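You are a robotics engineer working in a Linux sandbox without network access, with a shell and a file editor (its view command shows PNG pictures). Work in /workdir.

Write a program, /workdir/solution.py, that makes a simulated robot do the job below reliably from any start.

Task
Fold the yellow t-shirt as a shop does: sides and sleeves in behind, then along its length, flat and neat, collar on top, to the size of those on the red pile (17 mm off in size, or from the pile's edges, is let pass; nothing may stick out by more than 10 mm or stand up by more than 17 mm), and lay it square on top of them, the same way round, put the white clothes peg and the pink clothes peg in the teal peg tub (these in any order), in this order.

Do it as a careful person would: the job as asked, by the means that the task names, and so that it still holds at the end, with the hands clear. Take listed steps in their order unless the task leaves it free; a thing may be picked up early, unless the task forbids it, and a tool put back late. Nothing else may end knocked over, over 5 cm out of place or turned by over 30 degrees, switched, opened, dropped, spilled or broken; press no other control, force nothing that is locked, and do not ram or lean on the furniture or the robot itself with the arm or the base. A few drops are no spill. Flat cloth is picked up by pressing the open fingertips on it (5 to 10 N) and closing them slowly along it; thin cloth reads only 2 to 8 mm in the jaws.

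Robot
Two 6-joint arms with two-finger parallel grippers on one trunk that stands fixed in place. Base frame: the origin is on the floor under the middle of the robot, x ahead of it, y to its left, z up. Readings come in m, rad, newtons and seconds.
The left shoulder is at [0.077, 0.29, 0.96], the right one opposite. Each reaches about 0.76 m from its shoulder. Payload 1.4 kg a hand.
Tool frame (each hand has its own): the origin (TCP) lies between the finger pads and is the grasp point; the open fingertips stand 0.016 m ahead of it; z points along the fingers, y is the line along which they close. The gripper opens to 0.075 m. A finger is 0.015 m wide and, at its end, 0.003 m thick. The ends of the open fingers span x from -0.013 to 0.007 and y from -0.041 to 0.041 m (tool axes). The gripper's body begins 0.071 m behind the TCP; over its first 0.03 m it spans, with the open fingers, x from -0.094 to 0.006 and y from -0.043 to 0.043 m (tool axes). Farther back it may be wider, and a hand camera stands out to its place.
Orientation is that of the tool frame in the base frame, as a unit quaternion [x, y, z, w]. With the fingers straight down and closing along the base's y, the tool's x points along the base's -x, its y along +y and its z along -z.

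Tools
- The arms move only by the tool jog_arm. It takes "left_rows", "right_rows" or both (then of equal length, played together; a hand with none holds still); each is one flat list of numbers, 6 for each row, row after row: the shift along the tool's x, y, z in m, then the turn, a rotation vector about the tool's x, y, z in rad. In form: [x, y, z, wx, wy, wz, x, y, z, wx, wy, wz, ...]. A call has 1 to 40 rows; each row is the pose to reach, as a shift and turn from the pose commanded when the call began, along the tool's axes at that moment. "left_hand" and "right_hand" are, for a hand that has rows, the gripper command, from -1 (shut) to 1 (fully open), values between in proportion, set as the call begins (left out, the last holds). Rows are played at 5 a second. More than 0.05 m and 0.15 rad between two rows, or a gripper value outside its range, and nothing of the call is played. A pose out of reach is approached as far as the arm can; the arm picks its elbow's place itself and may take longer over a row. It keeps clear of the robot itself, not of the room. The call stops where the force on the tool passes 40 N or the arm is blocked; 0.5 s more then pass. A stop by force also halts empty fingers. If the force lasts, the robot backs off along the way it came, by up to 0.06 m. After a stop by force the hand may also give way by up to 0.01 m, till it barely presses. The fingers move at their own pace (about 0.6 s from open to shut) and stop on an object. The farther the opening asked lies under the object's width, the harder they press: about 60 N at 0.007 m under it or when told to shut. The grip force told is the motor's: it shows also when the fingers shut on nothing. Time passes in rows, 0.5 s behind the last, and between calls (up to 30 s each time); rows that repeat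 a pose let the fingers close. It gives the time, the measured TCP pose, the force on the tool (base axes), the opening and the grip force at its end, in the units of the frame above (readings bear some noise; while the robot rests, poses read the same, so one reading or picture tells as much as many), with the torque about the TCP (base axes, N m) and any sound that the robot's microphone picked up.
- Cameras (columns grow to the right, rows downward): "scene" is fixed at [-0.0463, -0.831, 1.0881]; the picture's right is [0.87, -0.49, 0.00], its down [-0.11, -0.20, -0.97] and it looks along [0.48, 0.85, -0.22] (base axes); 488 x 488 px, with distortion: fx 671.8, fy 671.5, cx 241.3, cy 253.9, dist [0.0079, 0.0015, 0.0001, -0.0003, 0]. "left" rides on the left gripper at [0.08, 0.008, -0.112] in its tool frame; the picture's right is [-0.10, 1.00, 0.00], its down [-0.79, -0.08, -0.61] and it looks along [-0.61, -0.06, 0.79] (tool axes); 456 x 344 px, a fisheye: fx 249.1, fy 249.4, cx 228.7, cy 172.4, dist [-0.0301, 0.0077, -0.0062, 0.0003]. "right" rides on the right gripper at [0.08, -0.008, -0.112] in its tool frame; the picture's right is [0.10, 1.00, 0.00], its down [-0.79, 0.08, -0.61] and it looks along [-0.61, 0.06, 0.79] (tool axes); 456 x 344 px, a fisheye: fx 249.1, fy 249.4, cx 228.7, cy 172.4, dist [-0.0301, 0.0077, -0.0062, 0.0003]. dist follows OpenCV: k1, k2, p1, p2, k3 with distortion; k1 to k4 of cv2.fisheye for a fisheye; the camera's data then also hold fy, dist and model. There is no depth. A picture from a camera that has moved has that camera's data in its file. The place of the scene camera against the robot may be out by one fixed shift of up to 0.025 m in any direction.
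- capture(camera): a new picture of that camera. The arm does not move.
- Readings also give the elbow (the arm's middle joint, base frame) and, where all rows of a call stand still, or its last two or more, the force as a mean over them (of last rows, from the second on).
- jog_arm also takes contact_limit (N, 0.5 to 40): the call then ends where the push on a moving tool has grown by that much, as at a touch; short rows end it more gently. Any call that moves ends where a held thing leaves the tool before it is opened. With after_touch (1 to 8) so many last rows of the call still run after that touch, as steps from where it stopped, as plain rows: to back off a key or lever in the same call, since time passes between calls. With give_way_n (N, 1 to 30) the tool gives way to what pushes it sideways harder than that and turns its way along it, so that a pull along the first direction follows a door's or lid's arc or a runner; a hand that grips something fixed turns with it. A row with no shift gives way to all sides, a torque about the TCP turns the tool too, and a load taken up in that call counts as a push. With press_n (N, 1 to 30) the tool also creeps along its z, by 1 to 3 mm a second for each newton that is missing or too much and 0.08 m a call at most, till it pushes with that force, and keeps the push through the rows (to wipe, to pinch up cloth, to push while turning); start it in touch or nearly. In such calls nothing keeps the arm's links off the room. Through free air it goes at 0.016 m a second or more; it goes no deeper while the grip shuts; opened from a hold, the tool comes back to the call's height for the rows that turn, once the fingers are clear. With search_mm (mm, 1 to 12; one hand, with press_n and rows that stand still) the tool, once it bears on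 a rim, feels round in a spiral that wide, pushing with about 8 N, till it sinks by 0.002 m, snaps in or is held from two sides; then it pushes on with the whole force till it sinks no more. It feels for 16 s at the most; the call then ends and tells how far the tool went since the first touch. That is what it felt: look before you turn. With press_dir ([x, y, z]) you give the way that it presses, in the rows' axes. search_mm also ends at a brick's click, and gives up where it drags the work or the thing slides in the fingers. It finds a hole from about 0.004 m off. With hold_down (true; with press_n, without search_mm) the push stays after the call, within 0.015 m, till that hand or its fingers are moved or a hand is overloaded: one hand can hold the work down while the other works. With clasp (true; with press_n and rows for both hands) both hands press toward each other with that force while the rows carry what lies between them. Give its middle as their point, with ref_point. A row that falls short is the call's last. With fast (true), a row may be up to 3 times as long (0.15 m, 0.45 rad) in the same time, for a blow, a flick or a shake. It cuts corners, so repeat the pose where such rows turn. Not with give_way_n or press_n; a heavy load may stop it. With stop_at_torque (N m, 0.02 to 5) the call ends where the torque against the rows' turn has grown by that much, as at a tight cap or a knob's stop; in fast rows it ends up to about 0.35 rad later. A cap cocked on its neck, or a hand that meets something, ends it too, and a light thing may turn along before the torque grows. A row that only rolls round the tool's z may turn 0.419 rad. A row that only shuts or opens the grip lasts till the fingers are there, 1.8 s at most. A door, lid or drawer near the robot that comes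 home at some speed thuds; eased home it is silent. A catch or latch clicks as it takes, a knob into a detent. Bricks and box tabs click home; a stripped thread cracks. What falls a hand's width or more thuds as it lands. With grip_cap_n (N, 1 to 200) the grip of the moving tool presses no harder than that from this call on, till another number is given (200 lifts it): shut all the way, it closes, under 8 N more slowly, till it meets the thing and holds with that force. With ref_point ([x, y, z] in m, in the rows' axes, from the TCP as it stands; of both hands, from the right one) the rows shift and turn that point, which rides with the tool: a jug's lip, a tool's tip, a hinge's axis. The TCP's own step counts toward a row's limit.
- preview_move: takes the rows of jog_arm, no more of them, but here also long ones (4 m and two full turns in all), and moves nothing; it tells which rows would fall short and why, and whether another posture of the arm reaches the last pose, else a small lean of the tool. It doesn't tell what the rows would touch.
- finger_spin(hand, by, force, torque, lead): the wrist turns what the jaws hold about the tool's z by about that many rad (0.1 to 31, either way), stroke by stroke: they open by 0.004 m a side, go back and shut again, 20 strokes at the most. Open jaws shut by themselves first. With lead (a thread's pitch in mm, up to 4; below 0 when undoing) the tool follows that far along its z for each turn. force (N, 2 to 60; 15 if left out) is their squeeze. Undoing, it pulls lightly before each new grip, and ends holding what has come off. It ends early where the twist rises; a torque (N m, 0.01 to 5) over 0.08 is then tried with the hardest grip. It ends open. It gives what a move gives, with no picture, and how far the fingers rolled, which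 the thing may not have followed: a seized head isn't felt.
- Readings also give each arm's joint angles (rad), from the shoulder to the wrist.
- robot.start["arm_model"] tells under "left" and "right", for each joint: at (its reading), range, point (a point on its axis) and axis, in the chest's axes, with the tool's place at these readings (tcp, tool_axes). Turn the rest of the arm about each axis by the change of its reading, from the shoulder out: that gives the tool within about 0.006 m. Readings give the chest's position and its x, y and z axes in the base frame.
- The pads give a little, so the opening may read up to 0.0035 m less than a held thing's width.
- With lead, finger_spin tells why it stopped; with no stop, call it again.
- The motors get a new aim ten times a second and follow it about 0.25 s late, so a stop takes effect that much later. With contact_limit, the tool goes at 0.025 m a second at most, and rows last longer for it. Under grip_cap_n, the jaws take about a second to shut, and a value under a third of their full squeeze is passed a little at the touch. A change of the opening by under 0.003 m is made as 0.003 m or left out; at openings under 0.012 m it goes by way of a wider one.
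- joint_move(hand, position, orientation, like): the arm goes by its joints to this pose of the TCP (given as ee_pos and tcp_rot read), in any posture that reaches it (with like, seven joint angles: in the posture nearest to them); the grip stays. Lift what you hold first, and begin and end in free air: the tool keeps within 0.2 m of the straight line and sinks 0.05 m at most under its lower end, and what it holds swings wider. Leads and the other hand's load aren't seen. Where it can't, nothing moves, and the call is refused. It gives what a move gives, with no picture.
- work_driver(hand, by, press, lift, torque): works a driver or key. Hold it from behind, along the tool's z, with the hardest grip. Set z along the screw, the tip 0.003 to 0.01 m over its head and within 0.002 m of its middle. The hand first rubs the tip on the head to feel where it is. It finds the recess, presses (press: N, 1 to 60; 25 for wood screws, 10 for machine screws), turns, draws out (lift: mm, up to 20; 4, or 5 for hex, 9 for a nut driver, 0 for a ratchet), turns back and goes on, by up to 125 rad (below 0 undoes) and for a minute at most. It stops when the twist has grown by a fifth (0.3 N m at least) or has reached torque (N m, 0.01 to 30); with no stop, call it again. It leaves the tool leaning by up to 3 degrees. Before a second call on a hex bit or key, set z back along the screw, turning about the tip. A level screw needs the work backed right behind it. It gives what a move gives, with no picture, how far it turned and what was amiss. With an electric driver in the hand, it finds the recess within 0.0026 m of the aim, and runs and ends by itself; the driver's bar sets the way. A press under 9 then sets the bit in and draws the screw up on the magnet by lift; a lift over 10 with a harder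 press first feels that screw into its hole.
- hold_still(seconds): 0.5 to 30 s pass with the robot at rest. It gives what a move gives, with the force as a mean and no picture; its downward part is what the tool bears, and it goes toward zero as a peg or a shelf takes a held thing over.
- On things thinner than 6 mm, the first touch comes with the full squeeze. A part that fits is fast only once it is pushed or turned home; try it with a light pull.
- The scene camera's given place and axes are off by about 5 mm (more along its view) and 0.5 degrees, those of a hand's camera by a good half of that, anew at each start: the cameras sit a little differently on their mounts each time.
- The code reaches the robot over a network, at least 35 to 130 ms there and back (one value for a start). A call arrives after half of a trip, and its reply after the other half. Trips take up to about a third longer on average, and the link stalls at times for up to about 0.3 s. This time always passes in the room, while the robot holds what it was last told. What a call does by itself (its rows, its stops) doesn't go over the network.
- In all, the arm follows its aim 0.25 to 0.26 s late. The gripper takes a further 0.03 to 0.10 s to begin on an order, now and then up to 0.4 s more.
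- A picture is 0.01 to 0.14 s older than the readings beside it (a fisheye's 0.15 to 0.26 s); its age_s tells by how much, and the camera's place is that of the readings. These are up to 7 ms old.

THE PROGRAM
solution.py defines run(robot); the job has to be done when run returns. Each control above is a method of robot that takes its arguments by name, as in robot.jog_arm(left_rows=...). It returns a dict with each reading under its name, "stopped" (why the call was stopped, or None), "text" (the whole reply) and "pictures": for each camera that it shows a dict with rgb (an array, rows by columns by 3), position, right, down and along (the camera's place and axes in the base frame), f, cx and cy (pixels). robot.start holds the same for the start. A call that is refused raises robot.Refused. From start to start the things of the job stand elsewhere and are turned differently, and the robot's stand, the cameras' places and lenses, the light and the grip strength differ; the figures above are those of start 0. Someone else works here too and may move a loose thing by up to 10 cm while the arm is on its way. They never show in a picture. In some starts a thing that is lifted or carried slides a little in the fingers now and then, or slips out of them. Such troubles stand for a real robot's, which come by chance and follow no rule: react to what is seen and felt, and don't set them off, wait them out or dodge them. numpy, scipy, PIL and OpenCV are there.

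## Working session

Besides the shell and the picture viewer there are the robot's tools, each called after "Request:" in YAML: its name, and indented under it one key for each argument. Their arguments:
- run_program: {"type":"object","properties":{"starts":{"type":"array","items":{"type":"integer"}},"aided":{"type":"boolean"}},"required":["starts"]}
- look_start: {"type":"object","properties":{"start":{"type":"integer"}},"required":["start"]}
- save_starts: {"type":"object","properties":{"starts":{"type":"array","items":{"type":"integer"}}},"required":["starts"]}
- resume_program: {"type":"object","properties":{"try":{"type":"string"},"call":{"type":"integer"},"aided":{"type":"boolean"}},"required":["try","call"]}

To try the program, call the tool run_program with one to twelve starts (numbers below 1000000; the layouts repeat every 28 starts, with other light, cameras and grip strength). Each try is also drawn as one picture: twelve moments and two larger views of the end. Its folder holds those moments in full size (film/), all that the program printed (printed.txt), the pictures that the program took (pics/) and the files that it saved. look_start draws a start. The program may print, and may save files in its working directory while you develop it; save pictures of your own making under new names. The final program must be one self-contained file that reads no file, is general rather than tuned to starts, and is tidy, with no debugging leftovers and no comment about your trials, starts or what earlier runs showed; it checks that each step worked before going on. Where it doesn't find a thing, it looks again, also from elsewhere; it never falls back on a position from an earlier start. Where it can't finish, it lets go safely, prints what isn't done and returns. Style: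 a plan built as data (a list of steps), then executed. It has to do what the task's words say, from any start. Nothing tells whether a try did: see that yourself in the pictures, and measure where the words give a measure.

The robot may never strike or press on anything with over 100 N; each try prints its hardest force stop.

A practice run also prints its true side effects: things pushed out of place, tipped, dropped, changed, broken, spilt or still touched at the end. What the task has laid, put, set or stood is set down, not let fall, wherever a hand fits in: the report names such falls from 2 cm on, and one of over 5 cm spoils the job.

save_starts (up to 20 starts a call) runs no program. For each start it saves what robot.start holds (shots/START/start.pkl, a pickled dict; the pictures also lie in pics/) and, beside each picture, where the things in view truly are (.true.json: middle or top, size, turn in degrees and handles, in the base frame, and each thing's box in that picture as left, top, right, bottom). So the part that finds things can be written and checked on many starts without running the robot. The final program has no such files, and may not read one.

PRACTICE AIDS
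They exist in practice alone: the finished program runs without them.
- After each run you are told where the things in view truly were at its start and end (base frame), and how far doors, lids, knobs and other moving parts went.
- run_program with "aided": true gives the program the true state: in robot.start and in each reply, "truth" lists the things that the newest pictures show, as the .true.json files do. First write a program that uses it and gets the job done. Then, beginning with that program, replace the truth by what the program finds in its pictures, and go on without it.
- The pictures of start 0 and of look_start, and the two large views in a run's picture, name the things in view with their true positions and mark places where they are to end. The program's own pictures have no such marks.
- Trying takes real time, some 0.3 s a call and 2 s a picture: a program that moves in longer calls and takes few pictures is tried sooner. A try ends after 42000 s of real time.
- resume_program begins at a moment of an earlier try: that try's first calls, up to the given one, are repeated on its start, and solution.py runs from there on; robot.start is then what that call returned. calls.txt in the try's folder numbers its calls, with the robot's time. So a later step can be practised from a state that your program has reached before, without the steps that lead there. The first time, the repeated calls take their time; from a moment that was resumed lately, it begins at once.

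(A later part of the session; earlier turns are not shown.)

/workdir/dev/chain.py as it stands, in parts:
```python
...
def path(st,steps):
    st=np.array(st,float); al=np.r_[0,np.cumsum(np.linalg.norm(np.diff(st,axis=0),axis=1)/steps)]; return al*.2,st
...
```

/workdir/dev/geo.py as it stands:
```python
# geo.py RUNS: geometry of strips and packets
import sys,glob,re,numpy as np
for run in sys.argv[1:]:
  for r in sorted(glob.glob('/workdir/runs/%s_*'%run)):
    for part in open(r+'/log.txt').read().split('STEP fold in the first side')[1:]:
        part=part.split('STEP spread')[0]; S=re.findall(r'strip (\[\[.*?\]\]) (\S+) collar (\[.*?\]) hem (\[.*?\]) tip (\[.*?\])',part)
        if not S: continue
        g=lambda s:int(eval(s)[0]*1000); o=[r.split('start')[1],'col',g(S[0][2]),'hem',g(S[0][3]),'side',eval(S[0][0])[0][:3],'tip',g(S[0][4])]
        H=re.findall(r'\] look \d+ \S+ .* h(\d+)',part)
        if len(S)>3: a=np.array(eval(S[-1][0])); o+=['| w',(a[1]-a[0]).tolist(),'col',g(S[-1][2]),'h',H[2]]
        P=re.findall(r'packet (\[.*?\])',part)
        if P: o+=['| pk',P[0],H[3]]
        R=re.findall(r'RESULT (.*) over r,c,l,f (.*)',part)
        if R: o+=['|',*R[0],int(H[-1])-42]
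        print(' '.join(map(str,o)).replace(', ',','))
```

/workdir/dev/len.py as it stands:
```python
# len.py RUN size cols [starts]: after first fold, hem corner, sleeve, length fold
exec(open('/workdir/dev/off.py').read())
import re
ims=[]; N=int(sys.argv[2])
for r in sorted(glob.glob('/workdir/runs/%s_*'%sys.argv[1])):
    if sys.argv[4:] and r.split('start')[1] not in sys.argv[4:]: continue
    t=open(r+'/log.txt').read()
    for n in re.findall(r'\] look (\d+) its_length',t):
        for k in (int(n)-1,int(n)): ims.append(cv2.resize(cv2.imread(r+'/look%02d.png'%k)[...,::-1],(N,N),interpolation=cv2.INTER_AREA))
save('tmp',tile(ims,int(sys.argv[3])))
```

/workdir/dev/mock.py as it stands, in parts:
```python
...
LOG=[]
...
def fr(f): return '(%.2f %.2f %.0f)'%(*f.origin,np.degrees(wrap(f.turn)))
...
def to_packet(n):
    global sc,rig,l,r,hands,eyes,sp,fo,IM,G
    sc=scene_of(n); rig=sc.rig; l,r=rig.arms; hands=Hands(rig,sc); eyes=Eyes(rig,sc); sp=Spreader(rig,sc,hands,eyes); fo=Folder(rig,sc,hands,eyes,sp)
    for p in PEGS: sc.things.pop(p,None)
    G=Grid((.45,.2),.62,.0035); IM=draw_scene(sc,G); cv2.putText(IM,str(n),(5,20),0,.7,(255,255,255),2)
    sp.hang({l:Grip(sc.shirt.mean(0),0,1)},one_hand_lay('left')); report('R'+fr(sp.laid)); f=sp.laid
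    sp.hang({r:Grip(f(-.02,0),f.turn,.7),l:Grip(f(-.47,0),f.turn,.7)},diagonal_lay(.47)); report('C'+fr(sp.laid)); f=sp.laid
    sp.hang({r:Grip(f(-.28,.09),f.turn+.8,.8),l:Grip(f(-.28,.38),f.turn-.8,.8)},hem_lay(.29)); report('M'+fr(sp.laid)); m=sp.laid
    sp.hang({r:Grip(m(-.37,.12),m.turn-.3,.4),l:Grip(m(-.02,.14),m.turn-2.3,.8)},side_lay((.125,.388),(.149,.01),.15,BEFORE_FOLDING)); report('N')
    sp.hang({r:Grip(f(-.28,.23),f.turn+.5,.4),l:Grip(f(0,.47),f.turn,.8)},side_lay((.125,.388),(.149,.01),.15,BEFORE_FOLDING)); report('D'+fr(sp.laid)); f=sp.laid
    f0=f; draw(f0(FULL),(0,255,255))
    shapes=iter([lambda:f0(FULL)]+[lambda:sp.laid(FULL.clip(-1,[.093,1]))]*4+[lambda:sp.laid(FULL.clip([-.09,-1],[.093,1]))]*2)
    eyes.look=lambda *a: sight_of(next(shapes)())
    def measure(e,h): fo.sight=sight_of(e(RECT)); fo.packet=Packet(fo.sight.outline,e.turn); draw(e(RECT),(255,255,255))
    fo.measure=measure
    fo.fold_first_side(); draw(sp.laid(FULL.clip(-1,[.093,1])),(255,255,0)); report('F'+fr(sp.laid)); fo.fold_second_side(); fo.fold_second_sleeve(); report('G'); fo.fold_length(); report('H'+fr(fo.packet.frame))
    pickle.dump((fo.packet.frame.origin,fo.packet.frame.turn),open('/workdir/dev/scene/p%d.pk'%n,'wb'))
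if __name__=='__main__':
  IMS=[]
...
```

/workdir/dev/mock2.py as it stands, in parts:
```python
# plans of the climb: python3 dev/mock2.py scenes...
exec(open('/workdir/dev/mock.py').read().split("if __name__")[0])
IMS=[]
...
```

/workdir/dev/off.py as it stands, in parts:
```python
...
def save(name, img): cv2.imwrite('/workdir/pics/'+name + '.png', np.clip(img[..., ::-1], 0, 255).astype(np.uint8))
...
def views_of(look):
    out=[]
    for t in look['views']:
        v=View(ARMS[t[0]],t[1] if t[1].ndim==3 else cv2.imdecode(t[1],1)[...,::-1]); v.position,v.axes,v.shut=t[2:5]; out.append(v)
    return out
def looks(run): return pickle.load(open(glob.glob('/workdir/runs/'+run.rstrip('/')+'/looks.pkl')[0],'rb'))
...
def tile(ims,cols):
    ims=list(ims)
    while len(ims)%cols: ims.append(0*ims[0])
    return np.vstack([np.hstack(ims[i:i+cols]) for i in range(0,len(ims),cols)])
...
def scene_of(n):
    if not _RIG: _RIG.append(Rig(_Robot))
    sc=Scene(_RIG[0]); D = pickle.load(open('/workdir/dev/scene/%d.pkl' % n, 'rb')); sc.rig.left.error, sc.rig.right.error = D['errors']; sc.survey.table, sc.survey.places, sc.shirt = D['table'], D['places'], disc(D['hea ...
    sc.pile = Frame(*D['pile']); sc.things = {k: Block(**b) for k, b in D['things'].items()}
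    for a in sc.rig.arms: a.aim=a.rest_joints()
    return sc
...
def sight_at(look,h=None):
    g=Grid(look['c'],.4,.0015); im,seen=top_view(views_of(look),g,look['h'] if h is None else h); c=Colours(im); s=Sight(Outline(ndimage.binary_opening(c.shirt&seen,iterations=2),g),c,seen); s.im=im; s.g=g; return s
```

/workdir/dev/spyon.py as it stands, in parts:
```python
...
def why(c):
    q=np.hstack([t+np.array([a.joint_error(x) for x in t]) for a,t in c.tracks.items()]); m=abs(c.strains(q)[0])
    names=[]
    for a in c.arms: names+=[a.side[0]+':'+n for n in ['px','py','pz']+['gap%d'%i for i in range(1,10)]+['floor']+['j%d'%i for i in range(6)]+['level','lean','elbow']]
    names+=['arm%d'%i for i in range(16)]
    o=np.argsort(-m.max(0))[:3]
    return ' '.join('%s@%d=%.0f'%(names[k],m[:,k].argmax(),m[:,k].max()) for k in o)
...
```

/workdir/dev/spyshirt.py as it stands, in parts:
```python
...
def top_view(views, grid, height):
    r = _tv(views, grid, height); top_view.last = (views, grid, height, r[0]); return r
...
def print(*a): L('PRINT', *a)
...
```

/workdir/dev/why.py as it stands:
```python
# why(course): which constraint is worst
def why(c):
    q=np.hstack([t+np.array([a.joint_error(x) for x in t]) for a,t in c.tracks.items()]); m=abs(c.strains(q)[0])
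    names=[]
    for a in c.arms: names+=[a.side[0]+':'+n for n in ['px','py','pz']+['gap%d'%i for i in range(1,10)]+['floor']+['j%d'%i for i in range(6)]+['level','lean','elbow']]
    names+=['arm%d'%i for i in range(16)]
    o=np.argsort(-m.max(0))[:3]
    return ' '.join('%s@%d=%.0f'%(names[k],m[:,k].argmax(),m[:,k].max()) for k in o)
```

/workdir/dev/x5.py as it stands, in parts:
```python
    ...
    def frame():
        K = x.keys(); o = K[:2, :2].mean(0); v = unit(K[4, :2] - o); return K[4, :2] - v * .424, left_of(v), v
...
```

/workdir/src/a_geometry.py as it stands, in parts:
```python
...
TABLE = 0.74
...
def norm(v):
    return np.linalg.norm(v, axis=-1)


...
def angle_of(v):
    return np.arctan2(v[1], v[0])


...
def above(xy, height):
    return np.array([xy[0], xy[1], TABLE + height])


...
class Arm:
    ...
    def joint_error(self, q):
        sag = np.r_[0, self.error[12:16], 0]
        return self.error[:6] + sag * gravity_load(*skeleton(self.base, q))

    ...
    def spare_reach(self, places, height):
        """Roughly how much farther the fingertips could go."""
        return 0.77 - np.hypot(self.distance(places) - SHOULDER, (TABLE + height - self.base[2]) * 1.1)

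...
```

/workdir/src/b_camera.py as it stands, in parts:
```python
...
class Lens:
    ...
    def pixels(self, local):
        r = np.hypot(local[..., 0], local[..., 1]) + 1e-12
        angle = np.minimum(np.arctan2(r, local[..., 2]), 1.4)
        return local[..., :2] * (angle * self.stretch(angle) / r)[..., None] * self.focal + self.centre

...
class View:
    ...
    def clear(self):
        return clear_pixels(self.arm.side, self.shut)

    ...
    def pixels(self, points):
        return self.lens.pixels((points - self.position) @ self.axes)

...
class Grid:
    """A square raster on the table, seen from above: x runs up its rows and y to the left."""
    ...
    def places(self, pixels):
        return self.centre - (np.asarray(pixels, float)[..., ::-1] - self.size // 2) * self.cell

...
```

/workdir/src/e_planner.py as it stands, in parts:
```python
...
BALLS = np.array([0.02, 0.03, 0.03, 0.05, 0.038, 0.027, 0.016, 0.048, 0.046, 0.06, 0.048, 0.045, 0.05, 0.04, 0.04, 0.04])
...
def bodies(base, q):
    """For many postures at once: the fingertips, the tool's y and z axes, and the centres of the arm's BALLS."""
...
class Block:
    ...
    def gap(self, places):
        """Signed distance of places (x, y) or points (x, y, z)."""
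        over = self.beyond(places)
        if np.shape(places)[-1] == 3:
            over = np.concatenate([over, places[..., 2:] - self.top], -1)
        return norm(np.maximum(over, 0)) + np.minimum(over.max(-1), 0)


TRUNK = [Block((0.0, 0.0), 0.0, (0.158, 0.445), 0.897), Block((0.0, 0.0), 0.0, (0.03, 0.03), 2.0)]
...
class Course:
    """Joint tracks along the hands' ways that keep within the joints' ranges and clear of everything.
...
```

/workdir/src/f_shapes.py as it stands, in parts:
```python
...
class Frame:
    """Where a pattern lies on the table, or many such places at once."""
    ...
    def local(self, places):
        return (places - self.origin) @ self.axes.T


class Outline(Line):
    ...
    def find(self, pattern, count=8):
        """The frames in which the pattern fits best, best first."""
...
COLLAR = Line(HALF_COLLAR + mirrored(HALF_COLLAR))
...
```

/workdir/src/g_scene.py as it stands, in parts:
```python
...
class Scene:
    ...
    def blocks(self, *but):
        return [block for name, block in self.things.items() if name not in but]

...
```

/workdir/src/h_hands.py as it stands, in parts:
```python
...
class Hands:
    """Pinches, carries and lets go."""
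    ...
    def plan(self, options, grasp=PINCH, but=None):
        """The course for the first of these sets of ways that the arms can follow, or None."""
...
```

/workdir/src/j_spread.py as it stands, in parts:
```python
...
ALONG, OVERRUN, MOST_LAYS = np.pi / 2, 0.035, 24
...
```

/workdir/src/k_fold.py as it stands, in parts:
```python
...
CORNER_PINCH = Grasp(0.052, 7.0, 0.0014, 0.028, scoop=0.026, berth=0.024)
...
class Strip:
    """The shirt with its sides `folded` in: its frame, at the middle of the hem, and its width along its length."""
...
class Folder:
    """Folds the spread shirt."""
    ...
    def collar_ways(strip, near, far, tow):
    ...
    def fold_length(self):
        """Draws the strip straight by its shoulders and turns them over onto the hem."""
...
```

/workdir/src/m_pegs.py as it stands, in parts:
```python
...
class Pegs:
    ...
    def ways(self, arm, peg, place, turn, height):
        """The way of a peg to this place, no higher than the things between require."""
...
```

```bash
cd /workdir && cat > /tmp/p.py <<'E'
exec(open('/workdir/dev/mock.py').read().split("if __name__")[0])
np.set_printoptions(linewidth=200,suppress=True)
for n in (172,169,178,187,171,168):
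    LK=looks('049_start%d'%n); sc=scene_of(n); k=[k for k in LK if k['note']=='second_sleeve'][-1]; s=sight_at(k); f=s.outline.find(COLLAR)[0]; st=Strip(s.outline,f,(-1,1)); rig=sc.rig
    for tow in np.arange(.11,.38,.02):
        if rig.right.spare_reach(st.frame(.08,tow-.04),.03)>.03:
            c=Course(Folder.collar_ways(st,rig.right,rig.left,tow),sc.blocks(),CORNER_PINCH)
            if c.sound: break
    B={a:bodies(a.base+a.error[22:25],np.array([q+a.joint_error(q) for q in c.tracks[a]]))[3] for a in c.arms}; R,Lf=B[rig.right],B[rig.left]
    print(n,round(tow,2),LOG[-1],why(c)); print(' table',((R[13:,:,2]-TABLE-BALLS).min(0)*1000).round()); print(' trunk',((TRUNK[0].gap(R)-BALLS)[13:].min(0)*1000).round())
    g=(norm(R[:,:,None]-Lf[:,None])-BALLS-BALLS[:,None])[13:]; print(' arm',(g.min((0,2))*1000).round(), g.min(2).argmin(0)+13); print(' q',c.tracks[rig.right][[13,20,27,34,-1]].round(2).tolist(),rig.right.error[:6].round(3))
E
python3 /tmp/p.py; grep -n "^27[3-6]" runs/049_start172/calls.txt | cut -c1-200
```

```text
172 0.15 lr4 r:gap5@42=3 r:pz@42=1 r:py@42=1
 table [ 12.  45.  30.  51.  82.  -3.  41.  89. 132. 110. 156. 194. 223. 178. 179. 180.]
 trunk [129.  97. 108.  95.  89.  41.  81.  64.  88.  46.  49.  54.  69.  21.  22.  23.]
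 arm [ 87.  28.  74.  28.  44.  78.  70.  51.  28.  54. 108. 153. 206. 348. 324. 312.] [24 25 32 13 13 22 22 19 21 28 13 13 13 19 19 19]
 q [[1.01, 0.88, 1.47, 0.67, 0.24, 1.84], [0.86, 0.53, 1.77, 0.87, 0.26, 1.57], [0.99, 0.75, 1.31, 0.9, 0.12, 0.94], [1.12, 1.03, 0.96, 0.52, 0.01, 0.49], [1.2, 1.56, 0.45, 0.01, 0.04, 0.67]] [-0.026 -0.015  0.012  0.004 -0.036 -0.046]
169 0.19 lr3 r:gap2@44=1 r:gap5@44=1 r:pz@44=0
 table [ 12.  45.   1.  16.  52.  84. 100.  66. 104.  98. 146. 184. 215. 174. 174. 173.]
 trunk [117. 108.  89.  98. 110.  39.  80.  98. 122.  71.  59.  56.  65.  17.  17.  16.]
 arm [ 92.  32.  84.  31.  50.  75. 112.  55.  28.  61. 117. 172. 230. 358. 337. 325.] [27 26 34 26 13 44 25 13 23 30 13 13 13 22 22 21]
 q [[1.06, 1.01, 1.21, 0.81, 0.2, 1.88], [0.97, 0.6, 1.7, 0.85, 0.27, 1.84], [0.94, 0.59, 1.57, 0.82, 0.1, 1.13], [1.06, 0.99, 0.97, 0.73, -0.13, 0.53], [1.15, 1.57, 0.46, 0.18, -0.15, 2.0]] [-0.022 -0.014 -0.004  0.001 -0.024 -0.019]
178 0.11 lr5 l:pz@7=0 r:pz@7=0 l:px@7=0
 table [ 13.  45.  36.  53. 106.  15.  61. 124. 142. 159. 209. 250. 283. 194. 210. 226.]
 trunk [ 94.  51.  87.  50.  43.   8.  38.  16.  40.  18.  55.  93. 126.  37.  53.  69.]
 arm [ 98.  44.  85.  38.  53. 148. 125.  58.  33.  56. 116. 165. 212. 322. 312. 309.] [13 24 33 13 13 23 23 13 41 42 42 13 13 19 19 13]
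 q [[0.87, 0.66, 1.89, 0.54, 0.2, 1.6], [0.75, 0.36, 1.96, 0.85, 0.23, 1.32], [0.96, 0.67, 1.43, 0.95, 0.14, 0.67], [1.12, 0.97, 0.98, 0.79, 0.1, 0.3], [1.25, 1.31, 0.74, 0.27, 0.25, 0.22]] [ 0.036 -0.003 -0.006 -0.07   0.004  0.056]
187 0.11 lr2 l:level@11=1 l:py@7=0 r:pz@7=0
 table [ 12.  47.  38.  55.  94.   2.  48. 105. 138. 134. 185. 227. 261. 188. 199. 210.]
 trunk [139.  91. 130.  79.  65.  25.  63.  34.  59.  25.  44.  73. 104.  31.  42.  53.]
 arm [ 81.  30.  79.  29.  59. 153. 127.  67.  36.  65. 114. 161. 215. 376. 359. 318.] [23 22 23 22 21 22 22 36 38 30 13 13 13 19 19 13]
 q [[0.92, 0.83, 1.59, 0.64, 0.45, 1.59], [0.83, 0.42, 1.92, 0.64, 0.49, 1.35], [1.06, 0.74, 1.39, 0.72, 0.5, 0.57], [1.2, 1.0, 1.11, 0.34, 0.48, 0.21], [1.21, 1.4, 0.66, 0.12, 0.37, 0.61]] [ 0.017 -0.012  0.001 -0.039 -0.     0.027]
171 0.11 lr2 l:level@11=0 arm5@23=0 l:py@7=0
 table [ 12.  47.  38.  55. 107.  17.  63. 125. 142. 161. 211. 252. 285. 194. 211. 228.]
 trunk [105.  61. 109.  56.  47.  12.  42.  22.  49.  25.  60.  96. 128.  37.  54.  71.]
 arm [ 88.  28.  85.  29.  51. 118.  99.  60.  32.  56. 114. 161. 211. 345. 335. 306.] [23 23 25 23 22 21 21 40 40 41 42 13 13 17 17 13]
 q [[0.87, 0.68, 1.85, 0.54, 0.33, 1.48], [0.56, 0.28, 2.12, 0.58, 0.02, 1.15], [0.98, 0.67, 1.45, 0.89, 0.28, 0.54], [1.17, 0.95, 1.07, 0.69, 0.3, 0.22], [1.24, 1.3, 0.76, 0.27, 0.26, 0.25]] [ 0.027 -0.013 -0.015 -0.051  0.012  0.089]
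168 0.13 lr3 r:gap5@41=1 l:level@11=1 l:elbow@11=0
 table [ 13.  45.  39.  55.  94.   1.  48. 105. 142. 132. 180. 220. 251. 185. 193. 201.]
 trunk [153. 107. 155.  99.  87.  50.  86.  59.  81.  42.  56.  73.  96.  28.  36.  44.]
 arm [ 82.  28.  85.  34.  52.  62.  57.  56.  28.  58. 114. 166. 220. 397. 357. 324.] [22 24 29 13 13 20 20 20 18 14 13 13 13 20 20 21]
 q [[0.92, 0.93, 1.36, 0.74, 0.26, 1.64], [0.54, 0.82, 1.33, 1.18, -0.16, 1.3], [0.95, 0.81, 1.2, 0.87, 0.13, 0.7], [1.18, 1.02, 1.02, 0.39, 0.29, 0.4], [1.21, 1.44, 0.6, 0.06, 0.19, 0.57]] [-0.027  0.007 -0.016  0.021 -0.002 -0.056]
273:273 405.0 s jog_arm
274:274 405.9 s jog_arm
275:275 412.9 s jog_arm
276:276 415.2 s jog_arm
```

```bash
cd /workdir && grep -B7 -A2 "leant" runs/044_start55/log.txt | cut -c1-180; ls runs/049_start172/film | head -20; grep -n "class Spy" -A42 dev/hooks.py | cut -c1-220
```

```text
[848|285|c214] STEP fold it along its length
[849|285|c214]   strip [[-94, -103, -105, -105, -100, -98], [109, 99, 100, 99, 102, 106]] 0.4252 collar [0.005, 0.411] hem [-0.085, -0.002] tip [-0.098, 0.39] [0.443, 0.377] 3.096
[849|285|c214]   course lr 38 253 0.7
[850|285|c215]    ?? left hand would fall short: row 18 (row 18: the arm would meet the other arm; short by 0.013 m and 0.384 rad; another posture of the arm reaches the last pose)
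right hand
[850|285|c215]   course lr 39 231 0.5
[896|293|c220]   pinch True [4.4, 1.9] [[-4.0, -8.0, 1.0], [-4.0, -1.0, 7.0]]
[964|299|c221]    !! jog_arm ['the right forearm leant on something, up to 6 N']
[964|299|c221]   follow True [2.6, 1.7] [[-1.0, 2.0, 1.0], [2.0, -2.0, 4.0]]
[964|299|c221]   open from [2.6, 1.7]
00_0s.png
01_25s.png
02_49s.png
03_68s.png
04_93s.png
05_118s.png
06_153s.png
07_201s.png
08_261s.png
09_309s.png
10_387s.png
11_448s.png
3:class Spy:
4-    def __init__(s, robot):
5-        s.r = robot; s.start = robot.start; s.Refused = robot.Refused; s.calls = 0
6-        if 'arm_model' not in s.start or s.start.get('time_s', 1) > 0:
7-            s.start = robot.hold_still(seconds=.5); s.start['pictures'] = {c: robot.capture(camera=c)['pictures'][c] for c in ('left', 'right')}; s.calls = 3
8-        s.last = s.start; s.truth = {}; s.t0 = time.time(); s.f = open('log.txt', 'w'); s.see(robot.start)
9-    def see(s, r):
10-        for t in r.get('truth', [])[::-1]:
11-            if 'centre' in t and not (t['name'].startswith('folded') and t['centre'][2] < .76) and 'brass' not in t['name']:
12-                o = s.truth.get(t['name']); s.truth[t['name']] = t
13-                if o and t['name'].endswith(('red t-shirt', 'tub')) and np.linalg.norm(np.subtract(o['centre'], t['centre'])) > .004: s.log('   MOVED', t['name'], o['centre'], t['centre'])
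14-    def log(s, *a):
15-        builtins.print('[%.0f|%.0f|c%d]' % (time.time() - s.t0, s.last['time_s'], s.calls), *[np.round(x, 4 if isinstance(x, float) else 3).tolist() if isinstance(x, (np.ndarray, float)) else x for x in a], file=s.f, 
16-    def __getattr__(s, n):
17-        def f(**k):
18-            r = getattr(s.r, n)(**k); s.see(r); s.calls += 1
19-            if 'time_s' in r:
20-                s.last = r
21-                extra = [l for l in r['text'].split('\n') if not l.startswith(('left_', 'right_', 'chest', 'time_s', 'stops so')) and 'joints allow' not in l]
22-                if extra or r['stopped']: s.log('   !!', n, [e[:150] for e in extra], *[np.round(r[a + q], 2).tolist() for a in ('left', 'right') if a in (r['stopped'] or '') for q in ('_ft_force', '_joint angles')])
23-            elif n == 'preview_move' and 'every' not in r['text']: s.log('   ??', r['text'][:170])
24-            return r
25-        return f
26-def save(name, img): cv2.imwrite(name + '.png', np.clip(img[..., ::-1], 0, 255).astype(np.uint8))
```

View /workdir/runs/049_start172/film.png

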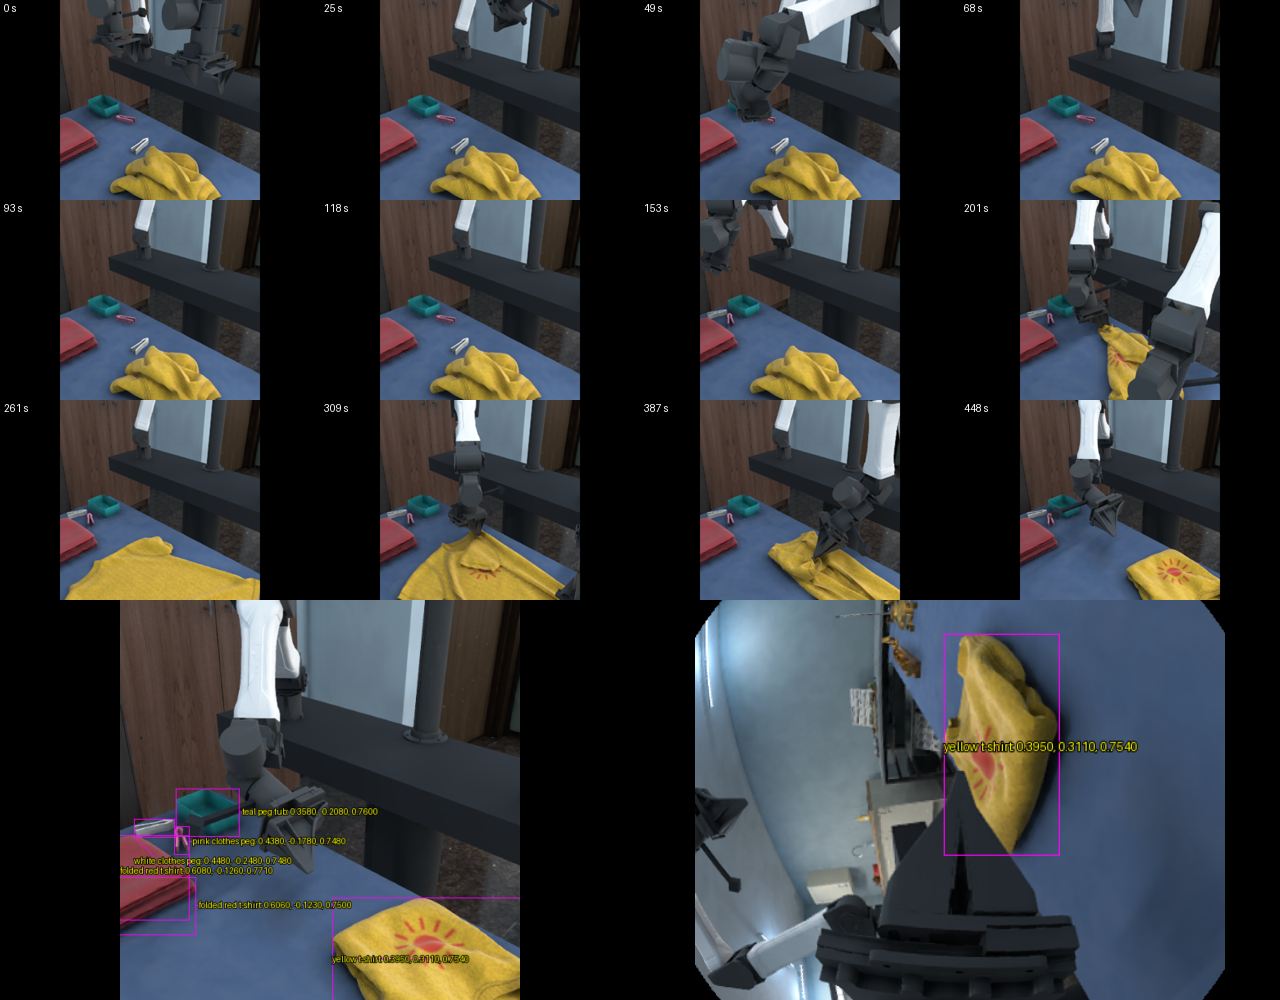

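```bash
cd /workdir && python3 dev/geo.py 047 048 | cut -c1-200; python3 dev/len.py 049 230 4
```

```text
140 col 8 hem -134 side [-139,-144,-147] tip -236 | w [157,169,183,175,159,157] col -74 h 35
141 col 17 hem -138 side [-145,-146,-149] tip -229 | w [162,178,185,187,177,181] col 17 h 33 | pk [0.188,0.21] 39 | [183,212] [14,-1] -0.018 [22,-8,-12,-5] 49
142 col -2 hem -134 side [-147,-159,-165] tip -253 | w [173,183,187,189,190,192] col 5 h 42 | pk [0.203,0.233] 42
143 col 21 hem -155 side [-157,-156,-154] tip -230 | w [164,172,177,183,178,177] col 16 h 40 | pk [0.192,0.221] 36 | [189,217] [-2,2] 0.026 [0,-4,10,-7] 36
144 col 18 hem -160 side [-162,-160,-159] tip -233 | w [149,155,160,191,192,205] col 28 h 43
144 col 5 hem -158 side [-163,-165,-165] tip -239 | w [152,157,166,169,185,194] col 13 h 50 | pk [0.189,0.225] 51 | [199,220] [14,-2] 0.034 [22,2,7,-1] 44
146 col -2 hem -167 side [-172,-174,-174] tip -236 | w [184,190,184,178,172,169] col -10 h 30 | pk [0.192,0.214] 46 | [189,205] [25,26] -0.135 [33,19,-14,-26] 38
147 col 10 hem -139 side [-146,-150,-154] tip -244 | w [160,168,179,180,179,177] col 8 h 47 | pk [0.19,0.227] 38 | [185,214] [5,2] -0.036 [4,-5,-1,-1] 37
148 col -14 hem -137 side [-143,-149,-152] tip -236 | w [154,169,178,183,175,155] col -74 h 50
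150 col 4 hem -152 side [-154,-151,-150] tip -221 | w [162,170,183,176,181,178] col 1 h 36 | pk [0.2,0.218] 45 | [195,218] [0,-8] 0.018 [8,-10,4,3] 45
151 col -1 hem -128 side [-140,-146,-152] tip -248 | w [166,169,180,193,195,182] col -85 h 46
151 col -17 hem -148 side [-151,-158,-163] tip -247 | w [166,176,176,175,172,169] col -16 h 42 | pk [0.205,0.211] 48 | [212,210] [1,-5] -0.01 [27,-9,13,0] 41
153 col 24 hem -153 side [-155,-158,-156] tip -229
153 col 16 hem -140 side [-148,-149,-147] tip -228 | w [145,150,158,165,175,182] col 15 h 40
153 col 38 hem -140 side [-144,-144,-140] tip -213
154 col 1 hem -156 side [-160,-161,-164] tip -242 | w [169,174,172,172,179,181] col 6 h 40 | pk [0.195,0.225] 48 | [198,231] [-4,-21] 0.09 [0,-14,18,23] 48
156 col 15 hem -128 side [-138,-140,-144] tip -230 | w [176,194,192,185,184,176] col 12 h 33 | pk [0.184,0.224] 41
157 col 7 hem -136 side [-146,-151,-155] tip -238 | w [162,177,188,191,184,181] col 12 h 36 | pk [0.199,0.21] 60 | [203,217] [0,-14] -0.01 [8,-18,16,14] 34
159 col 10 hem -151 side [-155,-156,-157] tip -233 | w [154,162,168,175,177,179] col 12 h 53 | pk [0.183,0.221] 51 | [179,216] [-6,-1] 0.004 [-8,-7,4,-3] 45
160 col 20 hem -148 side [-151,-153,-152] tip -212 | w [154,161,168,174,178,187] col 22 h 37 | pk [0.186,0.234] 40 | [196,235] [3,-8] 0.017 [7,2,6,18] 34
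161 col 14 hem -150 side [-153,-153,-153] tip -231 | w [156,163,172,173,170,181] col 12 h 41 | pk [0.181,0.234] 43 | [181,238] [1,-12] -0.015 [-1,-3,6,19] 39
163 col 7 hem -149 side [-152,-153,-153] tip -228 | w [160,167,176,183,179,191] col 13 h 40 | pk [0.19,0.243] 45 | [195,233] [9,-12] 0.033 [13,-8,4,15] 36
164 col 24 hem -90 side [-107,-120,-129] tip -229
164 col 17 hem -136 side [-144,-148,-150] tip -231 | w [183,185,179,178,179,177] col 13 h 37 | pk [0.19,0.237] 41 | [182,223] [8,-8] -0.137 [15,-11,-2,14] 37
165 col 33 hem -156 side [-158,-156,-154] tip -222
165 col 4 hem -135 side [-144,-150,-151] tip -226 | w [179,193,186,182,180,183] col 5 h 34 | pk [0.198,0.221] 41 | [198,224] [1,-4] -0.109 [19,-1,9,9] 36
166 col 26 hem -139 side [-142,-142,-142] tip -221
166 col 9 hem -136 side [-142,-145,-147] tip -233 | w [155,158,162,162,173,168] col 4 h 42 | pk [0.174,0.243] 42 | [166,213] [-23,-7] 0.142 [-22,-2,10,10] 33
167 col 16 hem -123 side [-132,-136,-140] tip -232 | w [198,183,179,176,173,169] col -9 h 37 | pk [0.22,0.239] 39
```

View /workdir/pics/tmp.png

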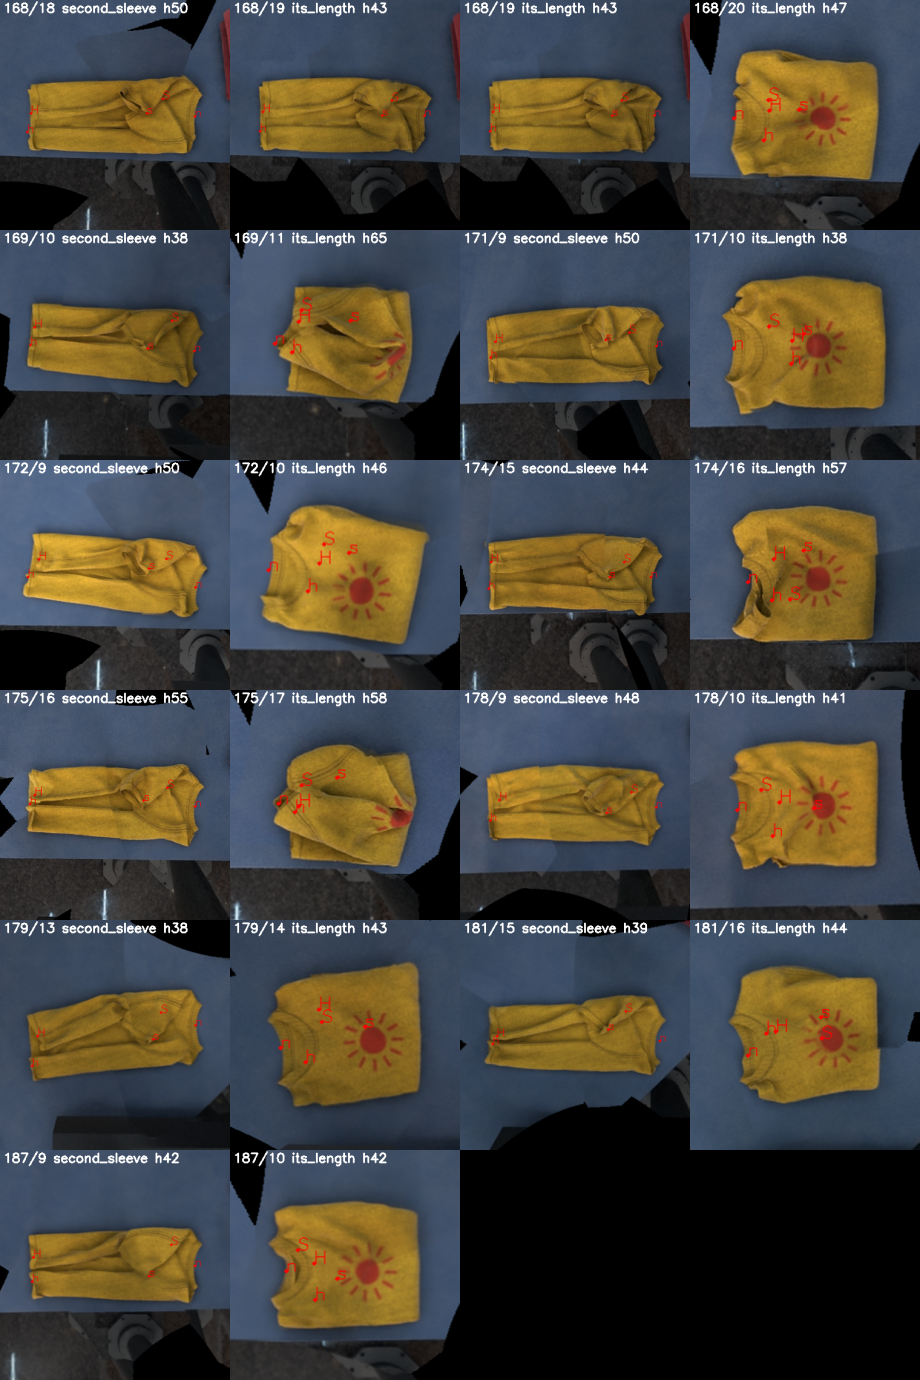

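```bash
cd /workdir && cat > dev/lenplan.py <<'E'
# lenplan.py RUNS: re-plans the length fold for the saved strips
exec(open('/workdir/dev/mock.py').read().split("if __name__")[0])
np.set_printoptions(linewidth=200,suppress=True)
for r in sum((sorted(glob.glob('/workdir/runs/%s_*'%a)) for a in sys.argv[1:]),[]):
    n=int(r.split('start')[-1])
    try: LK=looks(os.path.basename(r)); k=[k for k in LK if k['note']=='second_sleeve'][-1]
    except Exception: continue
    sc=scene_of(n); s=sight_at(k); K=k['K']; st=Strip(s.outline,Frame(K[:2,:2].mean(0),angle_of(K[4,:2]-K[:2,:2].mean(0))-ALONG),(-1,1)); rig=sc.rig
    hands=Hands(rig,sc); fo=Folder(rig,sc,hands,None,hands); fo.frame=st.frame; fo.strip=lambda *a: st; fo.measure=lambda e,h: setattr(fo,'e',e); LOG.clear()
    def move(o,g):
        fo.c=hands.plan(o,g)
        if not fo.c: raise Trouble
        return fo.c
    fo.move=move
    try: fo.fold_length()
    except Trouble: print(n,'none',LOG[:3]); continue
    c=fo.c; out=[]
    for a,w in zip(c.arms,c.ways):
        _,y,z,_=bodies(a.base,np.array([q+a.joint_error(q) for q in c.tracks[a]])); ast=(y[:,0]*np.sin(w.closing)-y[:,1]*np.cos(w.closing))[13:]
        out.append('%s ast %.2f end %.2f lean %.2f elb %.2f roll %s'%(a.side[0],abs(ast).max(),abs(ast[-1]),np.arccos(-z[-1,2]),c.tracks[a][-1,2],c.tracks[a][[13,-10,-1],5].round(1)))
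    print(n,fr(st.frame),'tow %.2f'%(st.frame.local(c.ways[1].places[-1,:2])[1]+.078),len(LOG),round(c.cost),' | '.join(out),'gap %.2f'%sc.things['pile'].gap(fo.e(RECT)).min())
E
python3 dev/lenplan.py 047 048 049; sed -n '/STEP fold it along/,/packet/p' runs/049_start175/log.txt runs/049_start169/log.txt | cut -c1-150
```

```text
140 (0.43 0.45 -180) tow 0.15 1 345 l ast 0.25 end 0.04 lean 0.67 elb 0.93 roll [-1.2  0.5  1.1] | r ast 0.16 end 0.03 lean 1.09 elb 0.48 roll [1.7 0.3 0.7] gap 0.26
141 (0.43 0.51 174) tow 0.20 1 378 l ast 0.24 end 0.03 lean 0.62 elb 0.99 roll [-1.   0.6  1.1] | r ast 0.36 end 0.28 lean 1.08 elb 0.44 roll [1.9 0.5 0.5] gap 0.19
142 (0.35 0.65 179) tow 0.34 3 414 l ast 0.32 end 0.02 lean 0.68 elb 1.11 roll [-0.7  0.5  1.1] | r ast 0.59 end 0.57 lean 0.98 elb 0.58 roll [2.  0.3 0.2] gap 0.13
143 (0.40 0.38 180) tow 0.13 1 272 l ast 0.23 end 0.14 lean 0.45 elb 1.24 roll [-1.4  0.4  0.7] | r ast 0.16 end 0.05 lean 0.91 elb 0.82 roll [1.5 0.3 0.3] gap 0.36
144 (0.42 0.48 179) tow 0.17 1 377 l ast 0.30 end 0.06 lean 0.37 elb 1.19 roll [-1.1  0.4  0.9] | r ast 0.29 end 0.25 lean 1.09 elb 0.61 roll [1.8 0.5 0.6] gap 0.24
146 (0.47 0.42 178) tow 0.15 1 365 l ast 0.37 end 0.03 lean 0.59 elb 0.90 roll [-1.3  0.4  1. ] | r ast 0.25 end 0.25 lean 1.09 elb 0.63 roll [1.6 0.3 0.9] gap 0.35
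147 (0.38 0.47 -178) tow 0.15 1 376 l ast 0.43 end 0.04 lean 0.53 elb 1.57 roll [-1.2  0.6  1.2] | r ast 0.42 end 0.36 lean 1.08 elb 0.45 roll [1.7 0.3 0.4] gap 0.26
148 (0.42 0.48 174) tow 0.15 1 404 l ast 0.59 end 0.01 lean 0.53 elb 0.98 roll [-1.1  0.6  1.2] | r ast 0.20 end 0.08 lean 1.27 elb 0.44 roll [1.9 0.4 1.1] gap 0.29
150 (0.38 0.40 180) tow 0.13 1 277 l ast 0.23 end 0.03 lean 0.72 elb 1.15 roll [-1.4  0.4  1. ] | r ast 0.21 end 0.15 lean 0.96 elb 0.79 roll [1.7 0.3 0.3] gap 0.32
151 (0.29 0.52 -173) tow 0.20 3 381 l ast 0.32 end 0.01 lean 0.73 elb 1.12 roll [-1.1  0.6  1.2] | r ast 0.53 end 0.52 lean 1.07 elb 0.44 roll [1.8 0.1 0.2] gap 0.22
153 (0.35 0.49 -178) tow 0.18 3 354 l ast 0.36 end 0.06 lean 0.61 elb 1.24 roll [-1.2  0.5  1.1] | r ast 0.55 end 0.54 lean 0.99 elb 0.55 roll [1.8 0.4 0.2] gap 0.28
154 (0.28 0.54 -174) tow 0.23 3 413 l ast 0.24 end 0.03 lean 0.76 elb 1.27 roll [-0.9  0.5  1.1] | r ast 0.60 end 0.60 lean 1.10 elb 0.62 roll [1.9 0.8 0.3] gap 0.18
156 (0.37 0.49 178) tow 0.16 1 388 l ast 0.37 end 0.05 lean 0.55 elb 1.19 roll [-1.1  0.5  1. ] | r ast 0.40 end 0.33 lean 1.11 elb 0.48 roll [1.9 0.5 0.5] gap 0.23
157 (0.29 0.51 -170) tow 0.23 5 388 l ast 0.43 end 0.06 lean 0.71 elb 1.43 roll [-1.3  0.3  1. ] | r ast 0.51 end 0.51 lean 1.02 elb 0.67 roll [1.9 0.1 0.2] gap 0.21
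159 (0.44 0.41 -180) tow 0.15 2 319 l ast 0.36 end 0.05 lean 0.66 elb 1.07 roll [-1.3  0.5  1. ] | r ast 0.07 end 0.05 lean 0.99 elb 0.66 roll [1.5 0.3 0.2] gap 0.32
160 (0.41 0.47 177) tow 0.17 1 330 l ast 0.23 end 0.13 lean 0.66 elb 1.08 roll [-1.2  0.5  0.9] | r ast 0.29 end 0.22 lean 1.05 elb 0.53 roll [1.8 0.4 0.5] gap 0.24
161 (0.41 0.47 176) tow 0.16 1 372 l ast 0.64 end 0.03 lean 0.62 elb 1.00 roll [-1.2  0.5  1.1] | r ast 0.20 end 0.11 lean 1.10 elb 0.46 roll [1.7 0.4 0.6] gap 0.25
163 (0.39 0.40 -179) tow 0.12 1 269 l ast 0.21 end 0.21 lean 0.35 elb 1.19 roll [-1.3  0.4  0.7] | r ast 0.22 end 0.16 lean 0.93 elb 0.74 roll [1.6 0.3 0.3] gap 0.31
164 (0.43 0.42 179) tow 0.13 1 314 l ast 0.25 end 0.04 lean 0.51 elb 1.01 roll [-1.3  0.4  0.9] | r ast 0.09 end 0.06 lean 1.06 elb 0.64 roll [1.7 0.5 0.7] gap 0.28
165 (0.42 0.52 174) tow 0.22 2 423 l ast 0.39 end 0.06 lean 0.32 elb 1.29 roll [-1.   0.5  0.9] | r ast 0.27 end 0.26 lean 1.11 elb 0.61 roll [1.9 0.5 0.6] gap 0.19
166 (0.42 0.40 -178) tow 0.11 1 324 l ast 0.10 end 0.08 lean 0.45 elb 1.10 roll [-1.   0.5  0.9] | r ast 0.17 end 0.02 lean 1.02 elb 0.58 roll [1.4 0.3 0.5] gap 0.42
167 (0.39 0.38 -180) tow 0.11 1 311 l ast 0.23 end 0.19 lean 0.39 elb 1.22 roll [-1.3  0.5  0.8] | r ast 0.28 end 0.25 lean 0.94 elb 0.69 roll [1.5 0.3 0.3] gap 0.38
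168 (0.44 0.44 -180) tow 0.15 1 356 l ast 0.43 end 0.05 lean 0.68 elb 0.97 roll [-1.3  0.4  0.9] | r ast 0.11 end 0.04 lean 1.03 elb 0.60 roll [1.6 0.5 0.6] gap 0.24
169 (0.42 0.51 176) tow 0.21 1 384 l ast 0.14 end 0.02 lean 0.63 elb 0.88 roll [-0.9  0.6  1.1] | r ast 0.72 end 0.72 lean 0.94 elb 0.47 roll [1.9 0.4 2. ] gap 0.20
171 (0.40 0.39 -178) tow 0.12 1 285 l ast 0.23 end 0.18 lean 0.37 elb 1.31 roll [-1.5  0.4  0.7] | r ast 0.16 end 0.10 lean 0.89 elb 0.76 roll [1.5 0.2 0.2] gap 0.38
172 (0.43 0.47 175) tow 0.16 1 402 l ast 0.43 end 0.03 lean 0.61 elb 0.98 roll [-1.2  0.6  1.1] | r ast 0.30 end 0.21 lean 1.12 elb 0.45 roll [1.8 0.5 0.7] gap 0.25
174 (0.45 0.42 180) tow 0.14 1 292 l ast 0.26 end 0.03 lean 0.61 elb 0.97 roll [-1.3  0.4  1. ] | r ast 0.11 end 0.11 lean 1.02 elb 0.66 roll [1.7 0.4 0.6] gap 0.35
175 (0.41 0.48 179) tow 0.17 1 339 l ast 0.17 end 0.05 lean 0.59 elb 1.02 roll [-1.1  0.5  1. ] | r ast 0.33 end 0.29 lean 1.07 elb 0.54 roll [1.8 0.5 0.5] gap 0.23
178 (0.38 0.39 180) tow 0.13 1 327 l ast 0.52 end 0.06 lean 0.61 elb 1.34 roll [-1.5  0.4  0.9] | r ast 0.22 end 0.22 lean 0.90 elb 0.74 roll [1.6 0.3 0.2] gap 0.32
179 (0.31 0.51 -172) tow 0.17 2 399 l ast 0.30 end 0.01 lean 0.70 elb 1.06 roll [-1.2  0.7  1.2] | r ast 0.56 end 0.53 lean 1.11 elb 0.45 roll [1.7 0.2 0.3] gap 0.22
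181 (0.35 0.48 -179) tow 0.18 3 355 l ast 0.26 end 0.02 lean 0.70 elb 1.08 roll [-1.2  0.5  1.1] | r ast 0.58 end 0.58 lean 0.96 elb 0.63 roll [1.9 0.3 0.1] gap 0.28
187 (0.43 0.41 -180) tow 0.13 1 283 l ast 0.22 end 0.05 lean 0.71 elb 1.00 roll [-1.3  0.4  1. ] | r ast 0.12 end 0.12 lean 1.02 elb 0.67 roll [1.6 0.3 0.6] gap 0.33
[2082|612|c365] STEP fold it along its length
[2082|612|c365]   strip [[-78, -85, -89, -87, -90, -98], [79, 81, 86, 91, 90, 100]] 0.4305 collar [0.01, 0.41] hem [-0.073, 0.006] tip [-0.098, 0.376]
[2084|615|c366]   course lr 43 356 3.2 r:gap5@42=1 r:gap2@42=0 r:py@42=0
[2121|622|c371]   pinch True [4.2, 3.5] [[5.0, -5.0, 2.0], [-7.0, -4.0, 3.0]]
[2186|629|c372]   follow True [3.8, 3.4] [[-0.0, -3.0, 1.0], [2.0, 1.0, 6.0]]
[2186|629|c372]   open from [3.8, 3.4]
[2223|639|c379] look 17 its_length 0.032 [0.371, 0.292] h58
[2223|639|c380]   truth [[-284, -221], [-447, -284], [-401, -431], [-241, -389], [-448, -359], [-351, -323]]
[2223|639|c380]   packet [0.175, 0.201] [0.372, 0.303] 6.2477
[1348|435|c284] STEP fold it along its length
[1348|435|c284]   strip [[-84, -82, -84, -85, -89, -93], [80, 84, 86, 89, 90, 89]] 0.4243 collar [0.012, 0.407] hem [-0.08, 0.003] tip [-0.091, 0.381]
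[1351|438|c285]   course lr 45 385 3.2 r:gap2@44=1 r:gap5@44=1 r:pz@44=0
[1409|446|c290]   pinch True [3.0, 3.1] [[3.0, -7.0, 1.0], [-5.0, -2.0, 6.0]]
[1495|453|c291]   follow True [2.7, 2.9] [[-3.0, -4.0, 3.0], [4.0, -0.0, 9.0]]
[1495|453|c291]   open from [2.7, 2.9]
[1533|463|c298] look 11 its_length 0.031 [0.368, 0.278] h65
[1533|463|c299]   truth [[-227, -238], [-400, -279], [-369, -440], [-197, -410], [-405, -374], [-301, -333]]
[1533|463|c299]   packet [0.171, 0.204] [0.368, 0.284] 6.2108
```

```bash
cd /workdir && ls runs/049_start175/film runs/049_start169/film | tr '\n' ' '; cat > /tmp/p.py <<'E'
exec(open('/workdir/dev/off.py').read())
ims=[]
for r,i in (('049_start169',10),('049_start175',16)):
    LK=looks(r)
    for k in (LK[i-1],LK[i]):
        g=Grid(k['c'] if k is LK[i] else k['K'][4,:2]+[0,.08],.14,.00063); ims.append(cv2.resize(top_view(views_of(k),g,.025)[0]*1.2,(440,440)))
    for v in views_of(LK[i])[:2]:
        c=v.pixels(above(LK[i]['c'],.02)); ims.append(cv2.resize(cv2.getRectSubPix(np.ascontiguousarray(v.rgb),(240,240),tuple(c.tolist())),(440,440),interpolation=cv2.INTER_CUBIC)*1.2)
save('tmp',tile(ims,4))
E
python3 /tmp/p.py
```

```text
runs/049_start169/film: 00_0s.png 01_23s.png 02_48s.png 03_72s.png 04_100s.png 05_127s.png 06_170s.png 07_214s.png 08_270s.png 09_336s.png 10_416s.png 11_487s.png  runs/049_start175/film: 00_0s.png 01_24s.png 02_62s.png 03_87s.png 04_113s.png 05_142s.png 06_213s.png 07_271s.png 08_338s.png 09_421s.png 10_583s.png 11_670s.png 
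```

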